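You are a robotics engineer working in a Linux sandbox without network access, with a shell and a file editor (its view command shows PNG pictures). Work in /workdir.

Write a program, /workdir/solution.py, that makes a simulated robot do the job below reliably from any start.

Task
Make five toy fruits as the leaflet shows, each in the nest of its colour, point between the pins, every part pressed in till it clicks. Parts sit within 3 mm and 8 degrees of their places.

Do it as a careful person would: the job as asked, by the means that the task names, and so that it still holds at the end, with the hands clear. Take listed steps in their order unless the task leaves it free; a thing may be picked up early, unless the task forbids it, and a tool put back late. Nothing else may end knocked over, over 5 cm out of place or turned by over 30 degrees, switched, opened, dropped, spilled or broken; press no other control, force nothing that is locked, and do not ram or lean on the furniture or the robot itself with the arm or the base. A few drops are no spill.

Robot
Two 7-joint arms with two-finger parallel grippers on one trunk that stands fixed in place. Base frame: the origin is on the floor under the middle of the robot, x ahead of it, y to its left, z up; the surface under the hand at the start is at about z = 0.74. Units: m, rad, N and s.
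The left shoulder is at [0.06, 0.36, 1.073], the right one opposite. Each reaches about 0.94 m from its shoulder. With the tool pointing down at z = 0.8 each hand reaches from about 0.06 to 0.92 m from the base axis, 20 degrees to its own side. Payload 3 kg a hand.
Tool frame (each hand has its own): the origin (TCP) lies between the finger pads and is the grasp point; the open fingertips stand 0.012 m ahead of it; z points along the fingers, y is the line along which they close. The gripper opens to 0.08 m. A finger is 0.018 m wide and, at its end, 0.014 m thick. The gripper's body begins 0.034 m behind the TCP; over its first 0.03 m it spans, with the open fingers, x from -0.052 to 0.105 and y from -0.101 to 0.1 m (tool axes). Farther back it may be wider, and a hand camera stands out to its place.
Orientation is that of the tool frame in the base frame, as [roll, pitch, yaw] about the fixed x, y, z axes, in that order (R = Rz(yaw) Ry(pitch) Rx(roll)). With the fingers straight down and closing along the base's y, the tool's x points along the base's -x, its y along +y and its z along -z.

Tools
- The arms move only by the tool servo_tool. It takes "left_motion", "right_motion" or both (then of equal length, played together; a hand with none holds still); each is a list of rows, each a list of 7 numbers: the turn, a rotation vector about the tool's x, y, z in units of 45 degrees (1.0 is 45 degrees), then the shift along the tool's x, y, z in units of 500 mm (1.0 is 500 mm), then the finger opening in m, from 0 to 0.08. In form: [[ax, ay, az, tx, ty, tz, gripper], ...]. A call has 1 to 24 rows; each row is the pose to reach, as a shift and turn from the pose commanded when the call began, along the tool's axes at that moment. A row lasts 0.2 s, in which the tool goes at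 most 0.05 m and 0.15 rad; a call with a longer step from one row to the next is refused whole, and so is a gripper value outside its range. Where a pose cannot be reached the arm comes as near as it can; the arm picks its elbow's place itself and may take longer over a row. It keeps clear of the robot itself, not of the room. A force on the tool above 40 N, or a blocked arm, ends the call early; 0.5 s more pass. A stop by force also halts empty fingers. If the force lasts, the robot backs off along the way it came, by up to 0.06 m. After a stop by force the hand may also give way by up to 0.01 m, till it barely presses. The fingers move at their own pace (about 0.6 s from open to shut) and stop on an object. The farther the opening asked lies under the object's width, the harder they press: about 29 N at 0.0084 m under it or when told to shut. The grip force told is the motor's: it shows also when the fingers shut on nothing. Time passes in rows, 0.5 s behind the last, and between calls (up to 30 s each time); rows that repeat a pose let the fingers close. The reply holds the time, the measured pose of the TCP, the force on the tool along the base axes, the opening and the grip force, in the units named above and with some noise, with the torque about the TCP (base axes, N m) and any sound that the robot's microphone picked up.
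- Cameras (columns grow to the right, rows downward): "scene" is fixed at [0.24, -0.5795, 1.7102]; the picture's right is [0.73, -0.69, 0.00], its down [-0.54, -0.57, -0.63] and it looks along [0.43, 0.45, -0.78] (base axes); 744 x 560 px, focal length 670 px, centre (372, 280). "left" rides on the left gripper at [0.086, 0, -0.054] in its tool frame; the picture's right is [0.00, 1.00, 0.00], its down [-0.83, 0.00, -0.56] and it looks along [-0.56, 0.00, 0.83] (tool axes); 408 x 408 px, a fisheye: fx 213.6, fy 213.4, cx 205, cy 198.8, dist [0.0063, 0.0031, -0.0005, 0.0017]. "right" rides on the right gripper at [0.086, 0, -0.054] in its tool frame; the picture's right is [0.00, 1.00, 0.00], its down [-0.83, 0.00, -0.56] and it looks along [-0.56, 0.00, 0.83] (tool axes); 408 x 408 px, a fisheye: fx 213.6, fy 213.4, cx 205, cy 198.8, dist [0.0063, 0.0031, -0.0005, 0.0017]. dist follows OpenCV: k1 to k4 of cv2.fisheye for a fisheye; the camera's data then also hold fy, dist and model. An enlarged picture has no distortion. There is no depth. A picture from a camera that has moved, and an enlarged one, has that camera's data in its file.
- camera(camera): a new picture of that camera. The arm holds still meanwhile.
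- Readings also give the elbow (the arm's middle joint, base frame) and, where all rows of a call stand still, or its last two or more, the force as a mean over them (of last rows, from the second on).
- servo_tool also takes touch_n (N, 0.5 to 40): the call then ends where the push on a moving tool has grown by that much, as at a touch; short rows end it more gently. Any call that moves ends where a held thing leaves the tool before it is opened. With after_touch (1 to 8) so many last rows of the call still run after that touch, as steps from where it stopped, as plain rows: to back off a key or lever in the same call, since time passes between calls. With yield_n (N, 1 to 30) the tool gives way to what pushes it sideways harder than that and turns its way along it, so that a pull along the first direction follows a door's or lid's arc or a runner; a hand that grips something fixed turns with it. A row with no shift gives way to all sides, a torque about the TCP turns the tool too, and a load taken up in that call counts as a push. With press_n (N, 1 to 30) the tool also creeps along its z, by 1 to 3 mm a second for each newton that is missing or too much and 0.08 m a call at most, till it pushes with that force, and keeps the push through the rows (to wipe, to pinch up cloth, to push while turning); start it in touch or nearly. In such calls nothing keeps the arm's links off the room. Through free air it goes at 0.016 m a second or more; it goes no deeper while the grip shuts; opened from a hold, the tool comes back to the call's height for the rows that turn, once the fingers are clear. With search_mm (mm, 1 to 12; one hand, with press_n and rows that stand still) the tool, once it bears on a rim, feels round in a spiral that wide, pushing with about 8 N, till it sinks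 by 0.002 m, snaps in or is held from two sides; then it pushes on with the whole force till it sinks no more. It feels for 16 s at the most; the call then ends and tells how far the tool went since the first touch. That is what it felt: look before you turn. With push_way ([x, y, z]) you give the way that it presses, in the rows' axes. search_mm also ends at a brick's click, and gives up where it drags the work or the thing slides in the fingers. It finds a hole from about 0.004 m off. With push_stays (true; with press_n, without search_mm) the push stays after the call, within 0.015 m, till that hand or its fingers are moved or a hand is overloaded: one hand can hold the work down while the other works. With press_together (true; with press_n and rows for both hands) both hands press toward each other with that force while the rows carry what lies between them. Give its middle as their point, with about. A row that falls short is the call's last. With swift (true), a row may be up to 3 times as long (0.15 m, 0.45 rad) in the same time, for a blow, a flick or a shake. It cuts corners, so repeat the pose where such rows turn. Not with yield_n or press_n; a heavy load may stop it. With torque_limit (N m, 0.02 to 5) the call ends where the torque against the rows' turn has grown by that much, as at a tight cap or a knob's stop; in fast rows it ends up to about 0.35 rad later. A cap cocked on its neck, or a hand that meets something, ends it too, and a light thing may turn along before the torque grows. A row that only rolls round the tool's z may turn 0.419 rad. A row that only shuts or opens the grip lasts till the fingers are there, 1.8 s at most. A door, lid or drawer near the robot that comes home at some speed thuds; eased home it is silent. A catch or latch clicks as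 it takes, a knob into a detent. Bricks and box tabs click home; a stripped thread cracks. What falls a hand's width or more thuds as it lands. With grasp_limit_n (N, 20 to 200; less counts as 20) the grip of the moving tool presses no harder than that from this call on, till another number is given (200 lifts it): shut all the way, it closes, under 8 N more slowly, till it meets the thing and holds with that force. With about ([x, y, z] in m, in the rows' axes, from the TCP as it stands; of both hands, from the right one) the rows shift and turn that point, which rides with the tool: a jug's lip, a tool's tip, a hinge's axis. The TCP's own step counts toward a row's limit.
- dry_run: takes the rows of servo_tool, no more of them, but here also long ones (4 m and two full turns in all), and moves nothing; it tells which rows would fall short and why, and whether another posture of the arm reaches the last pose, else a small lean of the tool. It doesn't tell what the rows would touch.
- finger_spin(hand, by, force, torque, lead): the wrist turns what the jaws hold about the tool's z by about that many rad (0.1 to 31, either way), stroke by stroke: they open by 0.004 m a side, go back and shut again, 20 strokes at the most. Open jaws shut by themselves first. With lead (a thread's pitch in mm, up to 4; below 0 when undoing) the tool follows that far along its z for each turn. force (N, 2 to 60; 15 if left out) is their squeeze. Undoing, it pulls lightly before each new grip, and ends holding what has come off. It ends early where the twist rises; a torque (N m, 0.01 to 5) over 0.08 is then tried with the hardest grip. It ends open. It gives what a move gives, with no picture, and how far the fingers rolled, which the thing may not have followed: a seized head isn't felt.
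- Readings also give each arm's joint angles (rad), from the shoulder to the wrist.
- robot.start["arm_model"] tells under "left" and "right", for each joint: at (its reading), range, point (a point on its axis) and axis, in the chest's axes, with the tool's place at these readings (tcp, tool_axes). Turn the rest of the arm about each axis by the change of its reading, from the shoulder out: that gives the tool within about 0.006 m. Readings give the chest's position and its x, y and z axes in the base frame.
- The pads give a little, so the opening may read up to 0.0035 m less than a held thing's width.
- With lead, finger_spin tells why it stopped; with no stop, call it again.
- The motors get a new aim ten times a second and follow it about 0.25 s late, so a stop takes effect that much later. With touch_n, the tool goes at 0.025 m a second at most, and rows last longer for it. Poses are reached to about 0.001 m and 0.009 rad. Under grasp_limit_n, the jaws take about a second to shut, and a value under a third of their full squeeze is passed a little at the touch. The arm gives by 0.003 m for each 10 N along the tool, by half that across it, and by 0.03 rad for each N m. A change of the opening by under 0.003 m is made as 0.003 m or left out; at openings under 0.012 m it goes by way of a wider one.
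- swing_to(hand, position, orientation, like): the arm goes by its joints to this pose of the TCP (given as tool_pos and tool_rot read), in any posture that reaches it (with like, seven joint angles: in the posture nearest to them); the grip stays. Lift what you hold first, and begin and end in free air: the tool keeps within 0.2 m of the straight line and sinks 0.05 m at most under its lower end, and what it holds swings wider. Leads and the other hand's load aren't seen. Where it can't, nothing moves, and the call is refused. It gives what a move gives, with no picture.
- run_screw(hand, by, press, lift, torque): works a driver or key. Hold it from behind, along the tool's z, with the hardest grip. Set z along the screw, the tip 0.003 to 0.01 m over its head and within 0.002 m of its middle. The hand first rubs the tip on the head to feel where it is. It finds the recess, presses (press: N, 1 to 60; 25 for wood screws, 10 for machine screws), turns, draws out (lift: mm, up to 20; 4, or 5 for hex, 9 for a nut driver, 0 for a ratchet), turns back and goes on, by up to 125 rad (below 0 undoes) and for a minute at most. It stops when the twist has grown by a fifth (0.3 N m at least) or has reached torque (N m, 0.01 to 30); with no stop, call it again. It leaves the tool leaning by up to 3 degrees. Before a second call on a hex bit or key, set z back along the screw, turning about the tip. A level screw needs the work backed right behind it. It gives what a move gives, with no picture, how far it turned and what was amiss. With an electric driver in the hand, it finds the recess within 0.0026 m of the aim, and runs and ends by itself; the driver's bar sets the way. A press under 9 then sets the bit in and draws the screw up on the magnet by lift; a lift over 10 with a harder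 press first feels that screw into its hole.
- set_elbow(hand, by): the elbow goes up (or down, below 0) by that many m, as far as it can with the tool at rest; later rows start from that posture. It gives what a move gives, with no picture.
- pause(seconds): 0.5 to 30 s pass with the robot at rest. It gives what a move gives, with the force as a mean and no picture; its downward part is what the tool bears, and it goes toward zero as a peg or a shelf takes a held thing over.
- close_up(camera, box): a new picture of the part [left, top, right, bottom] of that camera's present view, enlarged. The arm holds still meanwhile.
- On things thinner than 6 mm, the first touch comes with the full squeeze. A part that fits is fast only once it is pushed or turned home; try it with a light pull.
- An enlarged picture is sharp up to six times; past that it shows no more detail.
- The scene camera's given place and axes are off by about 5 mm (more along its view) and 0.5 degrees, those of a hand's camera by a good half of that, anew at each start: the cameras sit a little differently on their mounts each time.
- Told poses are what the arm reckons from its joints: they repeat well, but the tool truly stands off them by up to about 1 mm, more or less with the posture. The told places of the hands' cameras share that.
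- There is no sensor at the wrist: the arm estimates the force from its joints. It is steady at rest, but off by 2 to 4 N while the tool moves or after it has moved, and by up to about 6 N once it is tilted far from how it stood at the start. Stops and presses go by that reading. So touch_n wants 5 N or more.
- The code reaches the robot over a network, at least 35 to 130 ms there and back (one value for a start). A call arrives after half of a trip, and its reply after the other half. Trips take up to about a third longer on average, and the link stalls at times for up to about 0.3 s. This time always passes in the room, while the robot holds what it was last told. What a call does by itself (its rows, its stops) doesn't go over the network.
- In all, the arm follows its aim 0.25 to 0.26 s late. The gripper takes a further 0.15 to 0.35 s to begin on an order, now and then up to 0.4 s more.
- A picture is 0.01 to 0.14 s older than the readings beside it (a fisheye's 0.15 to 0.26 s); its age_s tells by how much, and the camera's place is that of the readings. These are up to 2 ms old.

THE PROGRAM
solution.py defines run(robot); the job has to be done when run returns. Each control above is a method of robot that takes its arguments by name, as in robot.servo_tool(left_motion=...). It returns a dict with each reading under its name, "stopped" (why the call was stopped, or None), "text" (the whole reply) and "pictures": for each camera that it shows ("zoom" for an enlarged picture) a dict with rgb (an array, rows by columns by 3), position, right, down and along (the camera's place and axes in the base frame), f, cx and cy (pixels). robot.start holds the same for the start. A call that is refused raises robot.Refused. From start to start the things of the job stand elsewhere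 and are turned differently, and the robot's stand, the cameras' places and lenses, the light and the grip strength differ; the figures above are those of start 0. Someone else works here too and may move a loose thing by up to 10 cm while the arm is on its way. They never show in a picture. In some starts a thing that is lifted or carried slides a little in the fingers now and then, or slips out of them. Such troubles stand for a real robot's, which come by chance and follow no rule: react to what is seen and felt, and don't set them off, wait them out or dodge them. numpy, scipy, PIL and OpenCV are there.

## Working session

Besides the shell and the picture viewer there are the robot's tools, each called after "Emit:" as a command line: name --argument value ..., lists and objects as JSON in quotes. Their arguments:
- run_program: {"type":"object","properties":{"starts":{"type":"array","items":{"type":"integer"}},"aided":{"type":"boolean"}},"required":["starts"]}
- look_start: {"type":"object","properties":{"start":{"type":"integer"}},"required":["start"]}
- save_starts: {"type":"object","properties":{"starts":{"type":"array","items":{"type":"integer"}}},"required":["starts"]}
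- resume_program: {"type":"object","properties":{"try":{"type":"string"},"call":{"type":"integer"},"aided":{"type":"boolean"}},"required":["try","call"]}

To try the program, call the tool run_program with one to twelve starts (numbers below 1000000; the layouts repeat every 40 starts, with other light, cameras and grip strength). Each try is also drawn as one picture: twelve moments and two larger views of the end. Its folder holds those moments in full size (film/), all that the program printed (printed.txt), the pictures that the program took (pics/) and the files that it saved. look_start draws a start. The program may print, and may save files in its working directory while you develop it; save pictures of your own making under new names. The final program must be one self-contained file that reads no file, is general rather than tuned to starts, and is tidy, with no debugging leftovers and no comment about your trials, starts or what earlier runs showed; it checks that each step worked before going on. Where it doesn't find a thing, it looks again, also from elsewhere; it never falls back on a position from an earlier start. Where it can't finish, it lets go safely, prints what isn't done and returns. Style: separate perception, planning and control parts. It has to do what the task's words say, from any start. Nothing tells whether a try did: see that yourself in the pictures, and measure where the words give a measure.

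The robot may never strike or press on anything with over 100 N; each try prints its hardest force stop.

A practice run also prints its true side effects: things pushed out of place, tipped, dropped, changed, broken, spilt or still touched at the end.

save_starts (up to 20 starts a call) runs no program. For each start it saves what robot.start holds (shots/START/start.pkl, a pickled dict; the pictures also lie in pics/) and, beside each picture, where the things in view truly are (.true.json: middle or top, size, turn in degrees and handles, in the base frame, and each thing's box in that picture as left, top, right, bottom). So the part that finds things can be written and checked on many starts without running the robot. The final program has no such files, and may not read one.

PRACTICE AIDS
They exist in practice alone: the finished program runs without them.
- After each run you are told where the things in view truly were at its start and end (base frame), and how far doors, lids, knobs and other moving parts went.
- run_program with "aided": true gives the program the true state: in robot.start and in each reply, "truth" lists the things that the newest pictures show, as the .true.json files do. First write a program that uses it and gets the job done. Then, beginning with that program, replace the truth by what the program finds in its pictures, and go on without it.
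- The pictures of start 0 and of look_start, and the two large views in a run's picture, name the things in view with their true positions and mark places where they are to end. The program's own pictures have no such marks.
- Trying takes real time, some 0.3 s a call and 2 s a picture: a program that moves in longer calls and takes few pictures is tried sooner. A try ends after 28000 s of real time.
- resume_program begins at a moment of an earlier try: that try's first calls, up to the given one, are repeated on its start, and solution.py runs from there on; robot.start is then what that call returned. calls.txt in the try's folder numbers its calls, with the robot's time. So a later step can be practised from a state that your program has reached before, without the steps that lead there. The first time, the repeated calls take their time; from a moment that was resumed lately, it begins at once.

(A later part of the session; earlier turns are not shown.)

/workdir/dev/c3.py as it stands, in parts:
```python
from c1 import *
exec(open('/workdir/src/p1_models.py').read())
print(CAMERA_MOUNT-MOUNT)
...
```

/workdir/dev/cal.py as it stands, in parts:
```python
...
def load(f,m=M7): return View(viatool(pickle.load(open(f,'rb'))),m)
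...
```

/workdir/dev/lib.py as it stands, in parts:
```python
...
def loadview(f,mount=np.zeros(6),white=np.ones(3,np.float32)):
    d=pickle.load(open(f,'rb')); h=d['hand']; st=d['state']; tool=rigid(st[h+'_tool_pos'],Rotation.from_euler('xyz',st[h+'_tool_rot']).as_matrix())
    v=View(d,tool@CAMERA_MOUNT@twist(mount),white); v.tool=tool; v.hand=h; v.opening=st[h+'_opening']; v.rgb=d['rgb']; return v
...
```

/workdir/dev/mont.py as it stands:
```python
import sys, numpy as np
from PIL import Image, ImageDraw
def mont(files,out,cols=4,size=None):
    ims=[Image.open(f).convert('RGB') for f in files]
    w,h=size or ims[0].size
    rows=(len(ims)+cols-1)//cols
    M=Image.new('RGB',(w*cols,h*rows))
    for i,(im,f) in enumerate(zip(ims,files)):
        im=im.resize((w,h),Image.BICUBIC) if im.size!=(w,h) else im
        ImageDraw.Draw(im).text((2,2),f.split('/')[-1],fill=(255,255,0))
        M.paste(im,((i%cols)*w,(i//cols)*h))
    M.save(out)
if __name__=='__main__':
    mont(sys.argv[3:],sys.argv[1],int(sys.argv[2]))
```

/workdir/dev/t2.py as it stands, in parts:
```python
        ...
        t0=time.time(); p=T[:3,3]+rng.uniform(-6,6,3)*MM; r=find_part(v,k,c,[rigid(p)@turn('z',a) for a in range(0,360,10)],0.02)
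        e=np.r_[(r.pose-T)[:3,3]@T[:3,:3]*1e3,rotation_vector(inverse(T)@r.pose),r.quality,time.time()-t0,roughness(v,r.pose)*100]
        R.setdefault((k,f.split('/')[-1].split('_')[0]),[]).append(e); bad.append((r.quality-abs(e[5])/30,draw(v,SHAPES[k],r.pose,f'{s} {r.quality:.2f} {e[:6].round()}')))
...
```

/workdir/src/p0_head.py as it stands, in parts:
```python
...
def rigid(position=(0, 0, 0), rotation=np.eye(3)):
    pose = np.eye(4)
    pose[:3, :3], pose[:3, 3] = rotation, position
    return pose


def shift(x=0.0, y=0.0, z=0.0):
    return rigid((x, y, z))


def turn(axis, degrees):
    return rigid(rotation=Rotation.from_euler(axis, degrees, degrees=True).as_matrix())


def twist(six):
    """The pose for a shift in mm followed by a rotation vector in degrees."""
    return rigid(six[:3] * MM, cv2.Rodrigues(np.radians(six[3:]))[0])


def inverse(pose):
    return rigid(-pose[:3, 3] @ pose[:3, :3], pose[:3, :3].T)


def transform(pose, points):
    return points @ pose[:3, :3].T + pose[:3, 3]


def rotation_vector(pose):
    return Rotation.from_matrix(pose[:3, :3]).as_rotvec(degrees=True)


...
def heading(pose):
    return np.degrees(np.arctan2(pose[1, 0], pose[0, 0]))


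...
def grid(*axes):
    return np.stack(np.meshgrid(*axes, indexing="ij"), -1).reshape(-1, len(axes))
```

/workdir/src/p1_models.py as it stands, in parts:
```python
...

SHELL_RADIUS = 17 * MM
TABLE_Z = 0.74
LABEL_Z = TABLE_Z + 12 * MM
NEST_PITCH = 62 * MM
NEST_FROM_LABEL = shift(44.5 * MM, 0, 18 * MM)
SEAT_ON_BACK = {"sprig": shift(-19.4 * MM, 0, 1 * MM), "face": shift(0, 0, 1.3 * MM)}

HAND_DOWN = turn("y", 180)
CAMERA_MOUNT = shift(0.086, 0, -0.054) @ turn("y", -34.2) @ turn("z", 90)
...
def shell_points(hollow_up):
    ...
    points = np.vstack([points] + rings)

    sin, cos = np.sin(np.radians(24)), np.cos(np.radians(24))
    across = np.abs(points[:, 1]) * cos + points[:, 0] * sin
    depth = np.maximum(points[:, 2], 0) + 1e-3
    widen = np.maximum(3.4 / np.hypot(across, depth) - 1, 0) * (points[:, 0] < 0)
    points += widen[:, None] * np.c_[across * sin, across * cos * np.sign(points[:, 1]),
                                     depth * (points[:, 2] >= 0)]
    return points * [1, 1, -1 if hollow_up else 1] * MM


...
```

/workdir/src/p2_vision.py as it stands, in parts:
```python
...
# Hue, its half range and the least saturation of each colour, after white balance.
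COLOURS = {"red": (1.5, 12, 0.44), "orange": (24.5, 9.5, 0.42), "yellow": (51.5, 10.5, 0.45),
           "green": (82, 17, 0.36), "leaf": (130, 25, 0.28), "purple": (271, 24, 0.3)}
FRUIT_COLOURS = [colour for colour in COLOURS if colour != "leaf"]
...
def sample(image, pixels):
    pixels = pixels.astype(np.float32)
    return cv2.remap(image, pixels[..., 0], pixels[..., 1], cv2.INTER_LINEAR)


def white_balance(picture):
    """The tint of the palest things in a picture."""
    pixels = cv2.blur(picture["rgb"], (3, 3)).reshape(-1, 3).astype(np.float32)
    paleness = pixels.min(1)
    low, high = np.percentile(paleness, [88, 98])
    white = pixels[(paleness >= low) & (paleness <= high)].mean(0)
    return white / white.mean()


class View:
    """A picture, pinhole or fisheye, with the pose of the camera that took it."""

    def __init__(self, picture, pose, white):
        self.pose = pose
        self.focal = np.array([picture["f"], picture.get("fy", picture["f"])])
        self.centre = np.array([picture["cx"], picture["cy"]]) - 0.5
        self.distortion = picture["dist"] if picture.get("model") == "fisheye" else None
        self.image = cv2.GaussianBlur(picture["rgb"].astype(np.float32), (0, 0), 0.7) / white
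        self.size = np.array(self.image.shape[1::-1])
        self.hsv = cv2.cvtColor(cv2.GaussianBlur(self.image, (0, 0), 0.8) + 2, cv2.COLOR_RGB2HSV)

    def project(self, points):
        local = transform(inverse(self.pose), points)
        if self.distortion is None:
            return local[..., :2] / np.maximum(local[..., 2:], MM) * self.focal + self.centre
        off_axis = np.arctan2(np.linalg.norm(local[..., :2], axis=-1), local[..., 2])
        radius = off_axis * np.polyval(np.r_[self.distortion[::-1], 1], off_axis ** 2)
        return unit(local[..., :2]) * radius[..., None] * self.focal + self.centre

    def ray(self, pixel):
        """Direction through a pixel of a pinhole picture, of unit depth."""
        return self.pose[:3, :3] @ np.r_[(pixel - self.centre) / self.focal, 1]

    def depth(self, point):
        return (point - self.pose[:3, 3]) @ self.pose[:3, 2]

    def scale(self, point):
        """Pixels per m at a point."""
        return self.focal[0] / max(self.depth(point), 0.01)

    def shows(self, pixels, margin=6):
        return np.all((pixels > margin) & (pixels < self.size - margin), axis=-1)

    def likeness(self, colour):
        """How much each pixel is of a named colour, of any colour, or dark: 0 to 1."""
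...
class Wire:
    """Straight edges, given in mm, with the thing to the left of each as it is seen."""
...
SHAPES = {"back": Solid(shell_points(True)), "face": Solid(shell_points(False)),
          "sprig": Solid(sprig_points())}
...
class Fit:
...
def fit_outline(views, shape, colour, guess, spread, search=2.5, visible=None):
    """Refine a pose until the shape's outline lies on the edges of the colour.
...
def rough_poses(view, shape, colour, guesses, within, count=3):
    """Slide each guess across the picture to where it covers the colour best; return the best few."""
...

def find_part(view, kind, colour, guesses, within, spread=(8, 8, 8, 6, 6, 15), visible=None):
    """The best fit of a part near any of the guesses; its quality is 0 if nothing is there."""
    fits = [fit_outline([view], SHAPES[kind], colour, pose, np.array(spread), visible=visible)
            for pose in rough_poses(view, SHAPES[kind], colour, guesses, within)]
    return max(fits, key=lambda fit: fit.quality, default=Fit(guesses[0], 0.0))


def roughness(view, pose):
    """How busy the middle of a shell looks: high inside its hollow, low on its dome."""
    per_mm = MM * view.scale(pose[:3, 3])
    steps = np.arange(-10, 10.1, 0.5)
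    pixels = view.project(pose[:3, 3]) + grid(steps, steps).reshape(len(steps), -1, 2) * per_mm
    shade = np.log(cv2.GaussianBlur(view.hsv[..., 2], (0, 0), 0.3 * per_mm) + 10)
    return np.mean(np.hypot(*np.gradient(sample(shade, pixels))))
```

View /tmp/m.png

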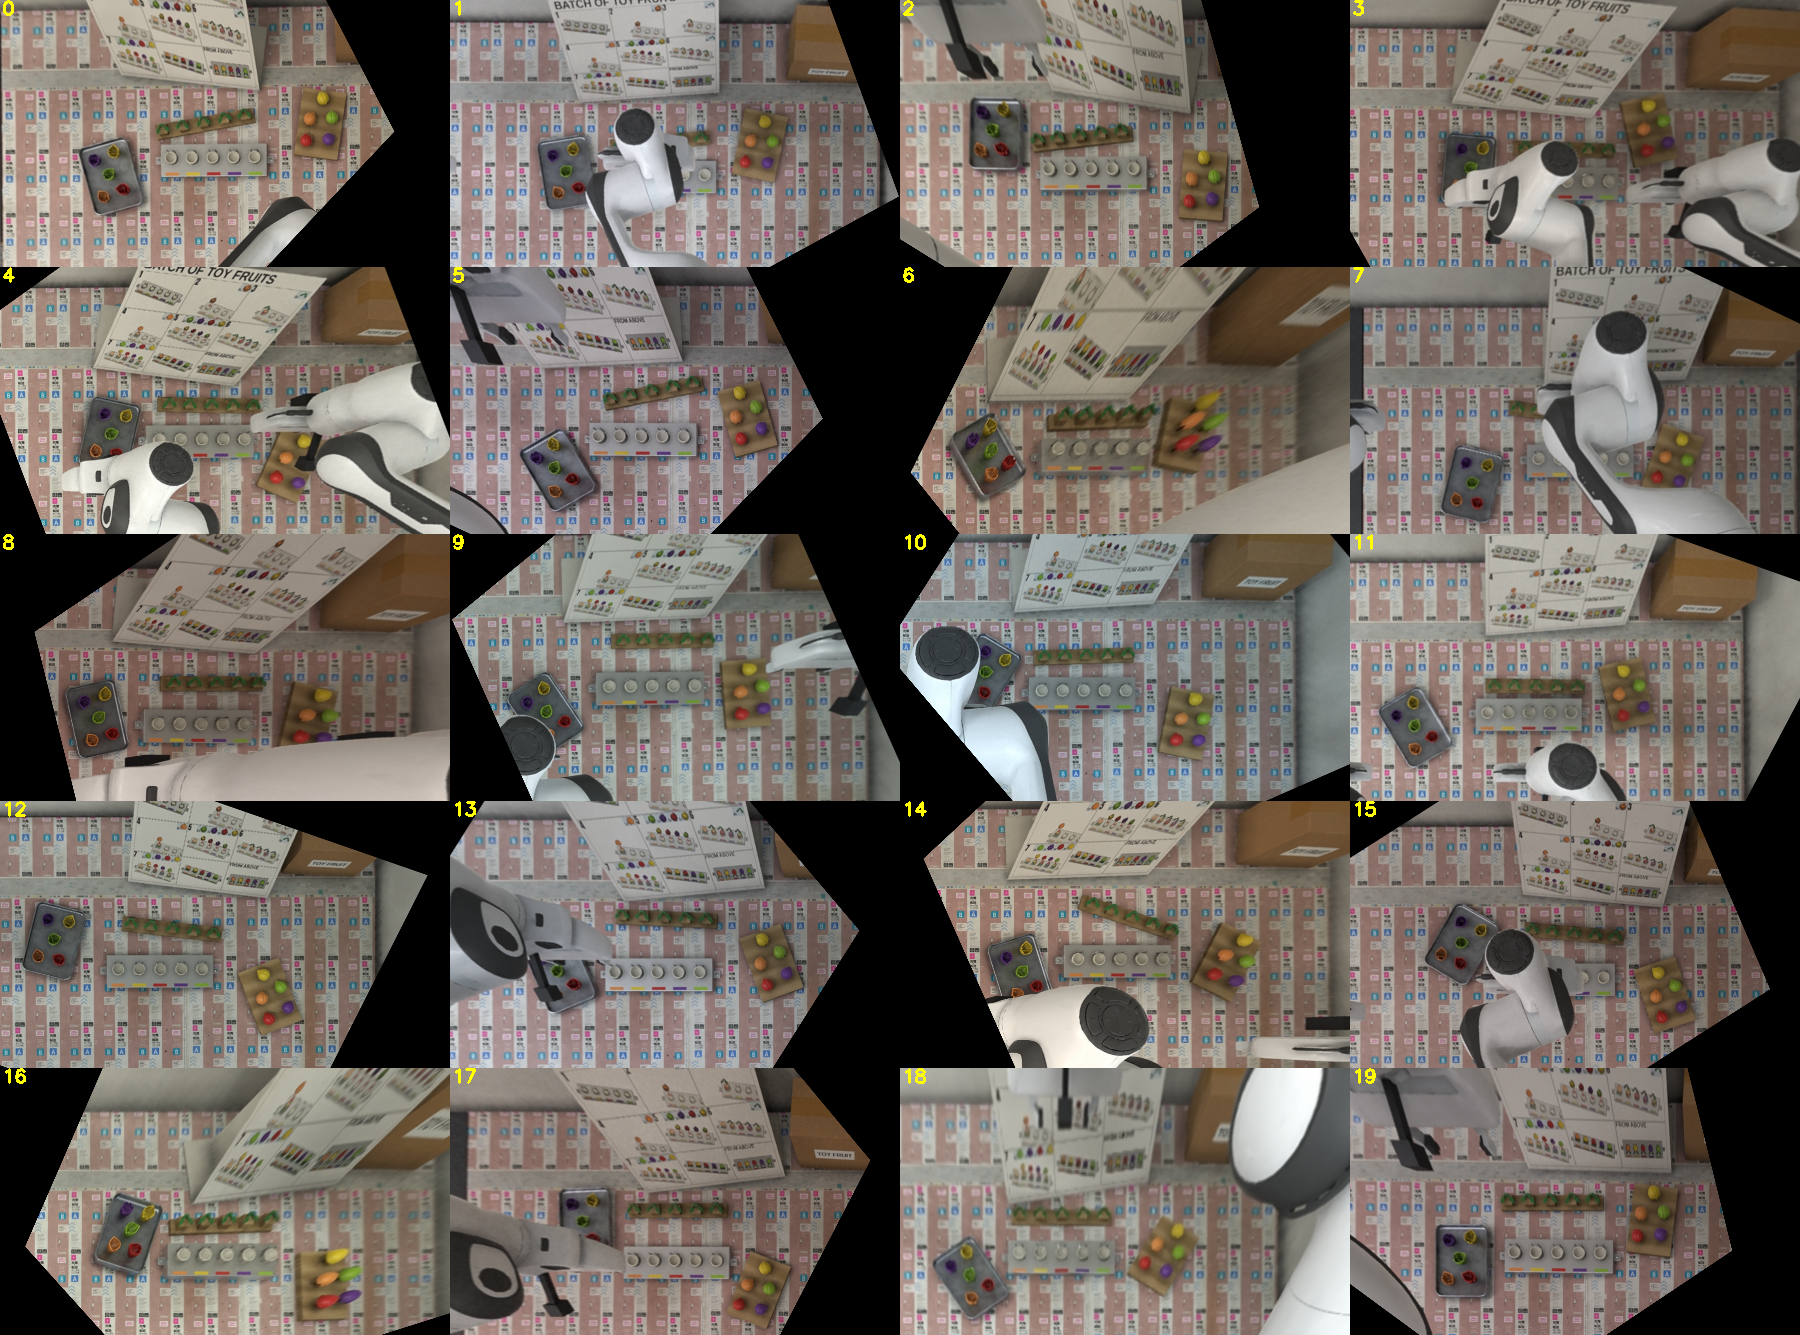

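```bash
cd /workdir; python3 - <<'E'
s=open('src/p2_vision.py').read()
s=s.replace('"orange": (24.5, 9.5, 0.42)','"orange": (23.5, 8.5, 0.45)')
a=s.index('class View:'); b=s.index('    def ray(self')
s=s[:a]+'''class View:
    """An enlarged picture with the pose of the camera that took it."""

    def __init__(self, picture, pose, white):
        self.pose = pose
        self.focal = picture["f"]
        self.centre = np.array([picture["cx"], picture["cy"]]) - 0.5
        self.image = cv2.GaussianBlur(picture["rgb"].astype(np.float32), (0, 0), 0.7) / white
        self.size = np.array(self.image.shape[1::-1])
        self.hsv = cv2.cvtColor(cv2.GaussianBlur(self.image, (0, 0), 0.8) + 2, cv2.COLOR_RGB2HSV)

    def project(self, points):
        local = transform(inverse(self.pose), points)
        return local[..., :2] / np.maximum(local[..., 2:], MM) * self.focal + self.centre

'''+s[b:]
s=s.replace("self.focal[0] /","self.focal /").replace("Direction through a pixel of a pinhole picture, of unit depth.","Direction through a pixel, of unit depth.")
s=s.replace('''    pixels = cv2.blur(picture["rgb"], (3, 3)).reshape(-1, 3).astype(np.float32)''','''    pixels = cv2.blur(picture["rgb"], (3, 3)).reshape(-1, 3).astype(np.float32)''')
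a=s.index('def find_part(')
s=s[:a]+'''def find_part(view, kind, colour, guesses, within, spread=(8, 8, 8, 6, 6, 15), visible=None):
    """The best fit of a part near any of the guesses; its quality is 0 if nothing is there."""
    best = Fit(guesses[0], 0.0)
    for _ in range(2):
        guesses = [rigid(best.pose[:3, 3], guess[:3, :3]) for guess in guesses]
        for pose in rough_poses(view, SHAPES[kind], colour, guesses, within):
            fit = fit_outline([view], SHAPES[kind], colour, pose, np.array(spread), visible=visible)
            best = max(best, fit, key=lambda f: f.quality)
        if not 0.3 < best.quality < 0.85:
            break
    return best


def looks_hollow(view, pose):
    """Whether a shell turns its inside, with the rib and posts, toward the camera."""
    per_mm = MM * view.scale(pose[:3, 3])
    steps = np.arange(-10, 10.1, 0.5)
    pixels = view.project(pose[:3, 3]) + grid(steps, steps).reshape(len(steps), -1, 2) * per_mm
    shade = np.log(cv2.GaussianBlur(view.hsv[..., 2], (0, 0), 0.3 * per_mm) + 10)
    return np.mean(np.hypot(*np.gradient(sample(shade, pixels)))) > 0.034


def around(pose, pitches, yaws):
    """A pose and its neighbours, turned about its own y and z axes."""
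    return [pose] + [pose @ turn("y", pitch) @ turn("z", yaw) for pitch in pitches for yaw in yaws]


def coloured_spots(view, colour):
    """Places just above the table where a picture shows a good patch of a colour."""
    per_m = view.focal * -view.ray(view.size / 2)[2] / (view.pose[2, 3] - PART_Z)
    mask = (view.likeness(colour) > 0.6).astype(np.uint8)
    mask = cv2.morphologyEx(mask, cv2.MORPH_OPEN, np.ones((3, 3), np.uint8))
    merged = cv2.dilate(mask, np.ones((int(10 * MM * per_m),) * 2, np.uint8))
    count, labels = cv2.connectedComponents(merged)
    spots = []
    for label in range(1, count):
        pixels = np.argwhere((labels == label) & (mask > 0))[:, ::-1]
        ray = view.ray(pixels.mean(0))
        if len(pixels) > (8 * MM * per_m) ** 2 and ray[2] < -0.3:
            spots.append(view.pose[:3, 3] + ray * (PART_Z - view.pose[2, 3]) / ray[2])
    return spots


def identify(view, colour, spot):
    """Kind and fit of a part that lies level near a spot, taking it to be the right way up."""
    if colour == "leaf":
        kinds = ["sprig"]
    else:
        kinds = ["back" if looks_hollow(view, rigid(spot)) else "face"]
    level = [rigid(spot) @ turn("z", yaw) for yaw in range(0, 360, 10)]
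    return kinds[0], find_part(view, kinds[0], colour, level, 0.025)


def calibrate_mount(views, opening):
    """The camera's true pose on the hand, from pictures of both pads given in the tool's frame."""
    edges = np.array([[(6.65, 2, 11.72), (6.65, 7.5, 11.72)], [(9.15, 9.3, 10), (9.15, 9.3, -4)],
                      [(8, 7.92, -5.75), (-8, 7.92, -5.75)], [(-8.44, 6.5, -5.33), (-8.44, 1.5, -5.33)]])
    edges[..., 1] += opening / 2 / MM
    edges = np.vstack([edges[:, ::-1], edges * [1, -1, 1]]) * MM
    pads = Wire(transform(inverse(CAMERA_MOUNT), edges) / MM)
    fit = Fit(CAMERA_MOUNT, 0.0)
    for search in (8, 2):
        fit = fit_outline(views, pads, "dark", fit.pose, np.array([9, 9, 9, 0.8, 0.8, 0.8]), search)
    return Fit(CAMERA_MOUNT @ inverse(fit.pose) @ CAMERA_MOUNT, fit.quality)


LABEL_OFFSETS = [(2 - index) * NEST_PITCH for index in range(5)]
LABEL_CORNERS = np.array([(-4.5, -20, 0), (-4.5, 20, 0), (4.5, 20, 0), (4.5, -20, 0)])
LABELS = Wire([(LABEL_CORNERS[[k, k - 1]] + [0, offset / MM, 0])
               for offset in LABEL_OFFSETS for k in range(4)])


def rough_jig(views):
    """Pose of the middle label: where five coloured bars stand in a row on a grey plate."""
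    cell = 2 * MM
    xs, ys = np.arange(*WORK_X, cell), np.arange(*WORK_Y, cell)
    plane = grid(xs, ys, [LABEL_Z]).reshape(len(xs), len(ys), 3)
    total, weight = np.zeros((2, len(xs), len(ys)), np.float32)
    for view in views:
        pixels = view.project(plane)
        total += sample(view.likeness("any"), pixels) * view.shows(pixels)
        weight += view.shows(pixels)
    coloured = total / np.maximum(weight, 1)
    offsets = grid(np.arange(-40, 41), np.arange(-80, 81), [0]).reshape(81, 161, 3) * cell
    best = (-1, None)
    for yaw in range(-21, 22, 3):
        x, y, _ = np.moveaxis(transform(turn("z", -yaw), offsets), -1, 0)
        from_label = np.abs(y[..., None] - LABEL_OFFSETS).min(-1)
        bars = (np.abs(x) < 4 * MM) & (from_label < 19 * MM)
        plate = (np.abs(x - 10 * MM) < 14 * MM) & (from_label < 31 * MM) & ~bars
        score = cv2.filter2D(coloured, -1, (bars / bars.sum() - plate / plate.sum()).astype(np.float32))
        place = plane[np.unravel_index(score.argmax(), score.shape)]
        best = max(best, (score.max(), rigid(place) @ turn("z", yaw)), key=lambda entry: entry[0])
    return best[1]


def fit_jig(view, guess, search):
    return fit_outline([view], LABELS, "any", guess, np.array([5, 5, 2, 0.05, 0.05, search / 3]), search)


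def label_colours(view, jig):
    """The colour of each label, from left to right."""
    bar = grid(np.linspace(-2, 2, 3), np.linspace(-15, 15, 7), [0])[None] * MM
    return [max(FRUIT_COLOURS, key=lambda colour: sample(
        view.likeness(colour), view.project(transform(jig @ shift(y=offset), bar))).mean())
        for offset in LABEL_OFFSETS]


def find_leaflet(views):
    """Pose of the middle of the leaflet's foot: the leaning plane on which two pictures agree."""
    cell = 5 * MM
    heights, ys = np.arange(0.02, 0.2, cell), np.arange(-0.65, 0.5, cell)
    sheet = grid(heights, ys, [0]).reshape(len(heights), len(ys), 3)[..., ::-1]
    shades = [np.log(cv2.GaussianBlur(view.image.mean(-1), (0, 0), 1.5) + 10) for view in views]
    width = int(LEAFLET_SIZE[0] / cell)
    best = (-1, None)
    for foot, yaw in grid(np.arange(0.6, 1.15, cell), np.arange(-24, 25, 2)):
        pose = shift(foot, 0, TABLE_Z) @ turn("z", yaw)
        points = transform(pose @ turn("y", LEAFLET_LEAN), sheet)
        slopes = []
        for view, shade in zip(views, shades):
            pixels = view.project(points)
            slope = np.gradient(sample(shade, pixels), axis=1) * view.shows(pixels)
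            slopes.append(slope / np.sqrt(cv2.blur(slope ** 2, (5, 5)) + 1e-4))
        agreement = np.convolve((slopes[0] * slopes[1]).mean(0), np.ones(width) / width, "same")
        best = max(best, (agreement.max(), pose @ shift(y=ys[agreement.argmax()])),
                   key=lambda entry: entry[0])
    return Fit(best[1], best[0])
'''
open('src/p2_vision.py','w').write(s)
s=open('src/p1_models.py').read()
s=s.replace('''LABEL_Z = TABLE_Z + 12 * MM
''','''LABEL_Z = TABLE_Z + 12 * MM
PART_Z = TABLE_Z + 20 * MM
WORK_X, WORK_Y = (0.3, 1.0), (-0.7, 0.5)
LEAFLET_SIZE, LEAFLET_LEAN = (0.42, 0.3), 28.5
''')
s=s.replace("    return points * [1, 1, -1 if hollow_up else 1] * MM","    return points * [1, 1, -1 if hollow_up else 1] * SHELL_RADIUS / 17").replace("SHELL_RADIUS = 17 * MM","SHELL_RADIUS = 17.1 * MM")
open('src/p1_models.py','w').write(s)
E
cat > dev/t3.py <<'E'
from lib import *
M=pickle.load(open('dev/mounts.pk','rb'))
for s in (1,2,6,14,15,18):
    for h in ('left','right'):
        for names in (['44'],['80a','80b']):
            V=[loadview(f'runs/012_start{s}/pad_{h}_{n}.pkl') for n in names]
            for v in V: v.pose=CAMERA_MOUNT
            r=calibrate_mount(V,V[0].opening); D=r.pose@inverse(CAMERA_MOUNT@twist(M[s,h])); P=np.array([0,0,0.055])
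            print(s,h,names,round(r.quality,2),(transform(D,P)-P)*1e3,rotation_vector(D),end=' | ')
        print()
    v=loadview(f'runs/012_start{s}/farjig.pkl',M[s,'right']); t=time.time(); j=rough_jig([v]); r=fit_jig(v,j,6); print('   jig',j[:3,3]*1e3,heading(j),r.pose[:3,3]*1e3,heading(r.pose),r.quality,label_colours(v,r.pose),time.time()-t)
E
python3 dev/t3.py; sed -i 's/,roughness(v,r.pose)\*100\]/,looks_hollow(v,r.pose)]/' dev/t2.py; python3 dev/t2.py | grep -v -e min -e max;  python3 dev/mont.py /tmp/m.png 3 runs/007_start7/side[012].png
```

```text
1 left ['44'] 1.0 [-0.3  -0.12  0.64] [-0.13 -0.24  0.09] | 1 left ['80a', '80b'] 0.93 [ 0.04 -0.06  0.54] [-0.24  0.02 -0.12] | 
1 right ['44'] 0.94 [-0.39  0.15 -0.67] [-0.03 -0.43  0.38] | 1 right ['80a', '80b'] 1.0 [-0.06  0.18 -0.64] [-0.07  0.01  0.29] | 
   jig [ 630. -184.  752.] 0.0 [ 630.14 -183.89  751.73] 0.04118958657022562 0.9944444444444445 ['orange', 'yellow', 'red', 'purple', 'green'] 0.1779336929321289
2 left ['44'] 1.0 [ 0.11 -0.1  -0.08] [-0.02 -0.08 -0.17] | 2 left ['80a', '80b'] 1.0 [ 0.12 -0.03 -0.05] [-0.03  0.05 -0.24] | 
2 right ['44'] 0.99 [-0.01  0.25  0.09] [-0.07 -0.28 -0.16] | 2 right ['80a', '80b'] 0.96 [0.06 0.24 0.24] [-0.05  0.13  0.03] | 
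   jig [ 632. -134.  752.] 0.0 [ 630.52 -133.78  752.14] -0.05796485283124313 0.9611111111111111 ['orange', 'yellow', 'red', 'purple', 'green'] 0.16355204582214355
6 left ['44'] 1.0 [-0.08 -0.01  0.01] [-0.08 -0.26 -0.1 ] | 6 left ['80a', '80b'] 0.97 [0.2  0.03 0.02] [-0.12  0.14 -0.17] | 
6 right ['44'] 1.0 [-0.75  0.14 -0.03] [-0.04 -0.48 -0.18] | 6 right ['80a', '80b'] 1.0 [-0.34  0.09 -0.08] [ 0.09 -0.03  0.02] | 
   jig [ 580. -134.  752.] 0.0 [ 580.08 -133.2   751.49] -0.10720923896088233 0.9666666666666667 ['orange', 'yellow', 'red', 'purple', 'green'] 0.16120243072509766
14 left ['44'] 1.0 [ 0.31 -0.01 -0.93] [-0.09 -0.08  0.03] | 14 left ['80a', '80b'] 0.93 [ 0.15  0.02 -0.8 ] [-0.19 -0.02 -0.13] | 
14 right ['44'] 0.97 [ 0.2   0.02 -0.13] [-0.04  0.17  0.06] | 14 right ['80a', '80b'] 1.0 [-0.1   0.01  0.06] [0.05 0.21 0.18] | 
   jig [ 682. -184.  752.] 0.0 [ 680.65 -184.33  752.22] -0.022147609040342506 0.9555555555555556 ['orange', 'yellow', 'red', 'purple', 'green'] 0.16681456565856934
15 left ['44'] 1.0 [ 0.05 -0.09  0.06] [ 0.21 -0.33  0.32] | 15 left ['80a', '80b'] 0.97 [0.16 0.05 0.14] [ 0.11 -0.08 -0.05] | 
15 right ['44'] 0.97 [-0.11  0.02  0.29] [-0.14 -0.01 -0.07] | 15 right ['80a', '80b'] 0.9 [-0.07 -0.02  0.32] [-0.03  0.06  0.26] | 
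   jig [ 630. -184.  752.] 0.0 [ 629.82 -183.04  751.92] 0.19686170150907698 0.9833333333333333 ['orange', 'yellow', 'red', 'purple', 'green'] 0.16197538375854492
18 left ['44'] 1.0 [-0.03  0.01  0.59] [-0.15 -0.3  -0.14] | 18 left ['80a', '80b'] 1.0 [0.34 0.03 0.52] [-0.17  0.04 -0.14] | 
18 right ['44'] 0.99 [-0.01  0.05 -0.12] [-0.1  -0.12  0.08] | 18 right ['80a', '80b'] 1.0 [ 0.27  0.02 -0.2 ] [0.02 0.12 0.19] | 
   jig [580. -32. 752.] 0.0 [579.63 -33.45 751.84] 0.11773863552175644 0.935672514619883 ['orange', 'yellow', 'red', 'purple', 'green'] 0.162675142288208
('back', 'far') 17
  mean [ 0.36 -0.48  0.05 -0.14  0.01 -0.11  0.91  0.37  1.  ] 
  std  [0.96 0.98 1.19 0.87 0.61 0.48 0.06 0.13 0.  ] 
('back', 'hover') 18
  mean [ 0.58  0.16  0.29 -0.03  0.23 -0.25  0.9   0.39  1.  ] 
  std  [0.58 0.42 0.6  0.35 0.51 0.41 0.06 0.18 0.  ] 
('back', 'top') 18
  mean [ 0.54  0.08  0.01 -0.98 -0.28 -0.31  0.95  0.29  1.  ] 
  std  [0.54 0.37 0.65 0.93 0.84 0.48 0.03 0.03 0.  ] 
('face', 'far') 24
  mean [ 1.12  0.16 -0.59  0.04  0.59  0.02  0.95  0.33  0.  ] 
  std  [1.2  0.98 1.6  0.5  0.54 0.49 0.03 0.03 0.  ] 
('face', 'hover') 18
  mean [ 0.12 -0.09  0.11  0.27  1.11  0.17  0.93  0.31  0.  ] 
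  std  [0.55 0.48 0.65 0.41 0.4  0.48 0.03 0.08 0.  ] 
('face', 'top') 18
  mean [ 0.3  -0.05  0.33  0.43  2.11  0.35  0.94  0.3   0.  ] 
  std  [0.38 0.46 0.99 1.22 1.13 0.38 0.04 0.02 0.  ] 
('sprig', 'hover') 12
  mean [-0.    0.04  0.2  -0.14  0.18 -0.05  0.99  0.23  1.  ] 
  std  [0.35 0.73 0.5  0.24 0.19 0.16 0.01 0.01 0.  ] 
('sprig', 'top') 12
  mean [-0.08  0.08  0.74  0.53  0.99  0.2   0.95  0.24  1.  ] 
  std  [0.31 0.65 0.49 0.35 0.74 0.17 0.01 0.02 0.  ] 
```

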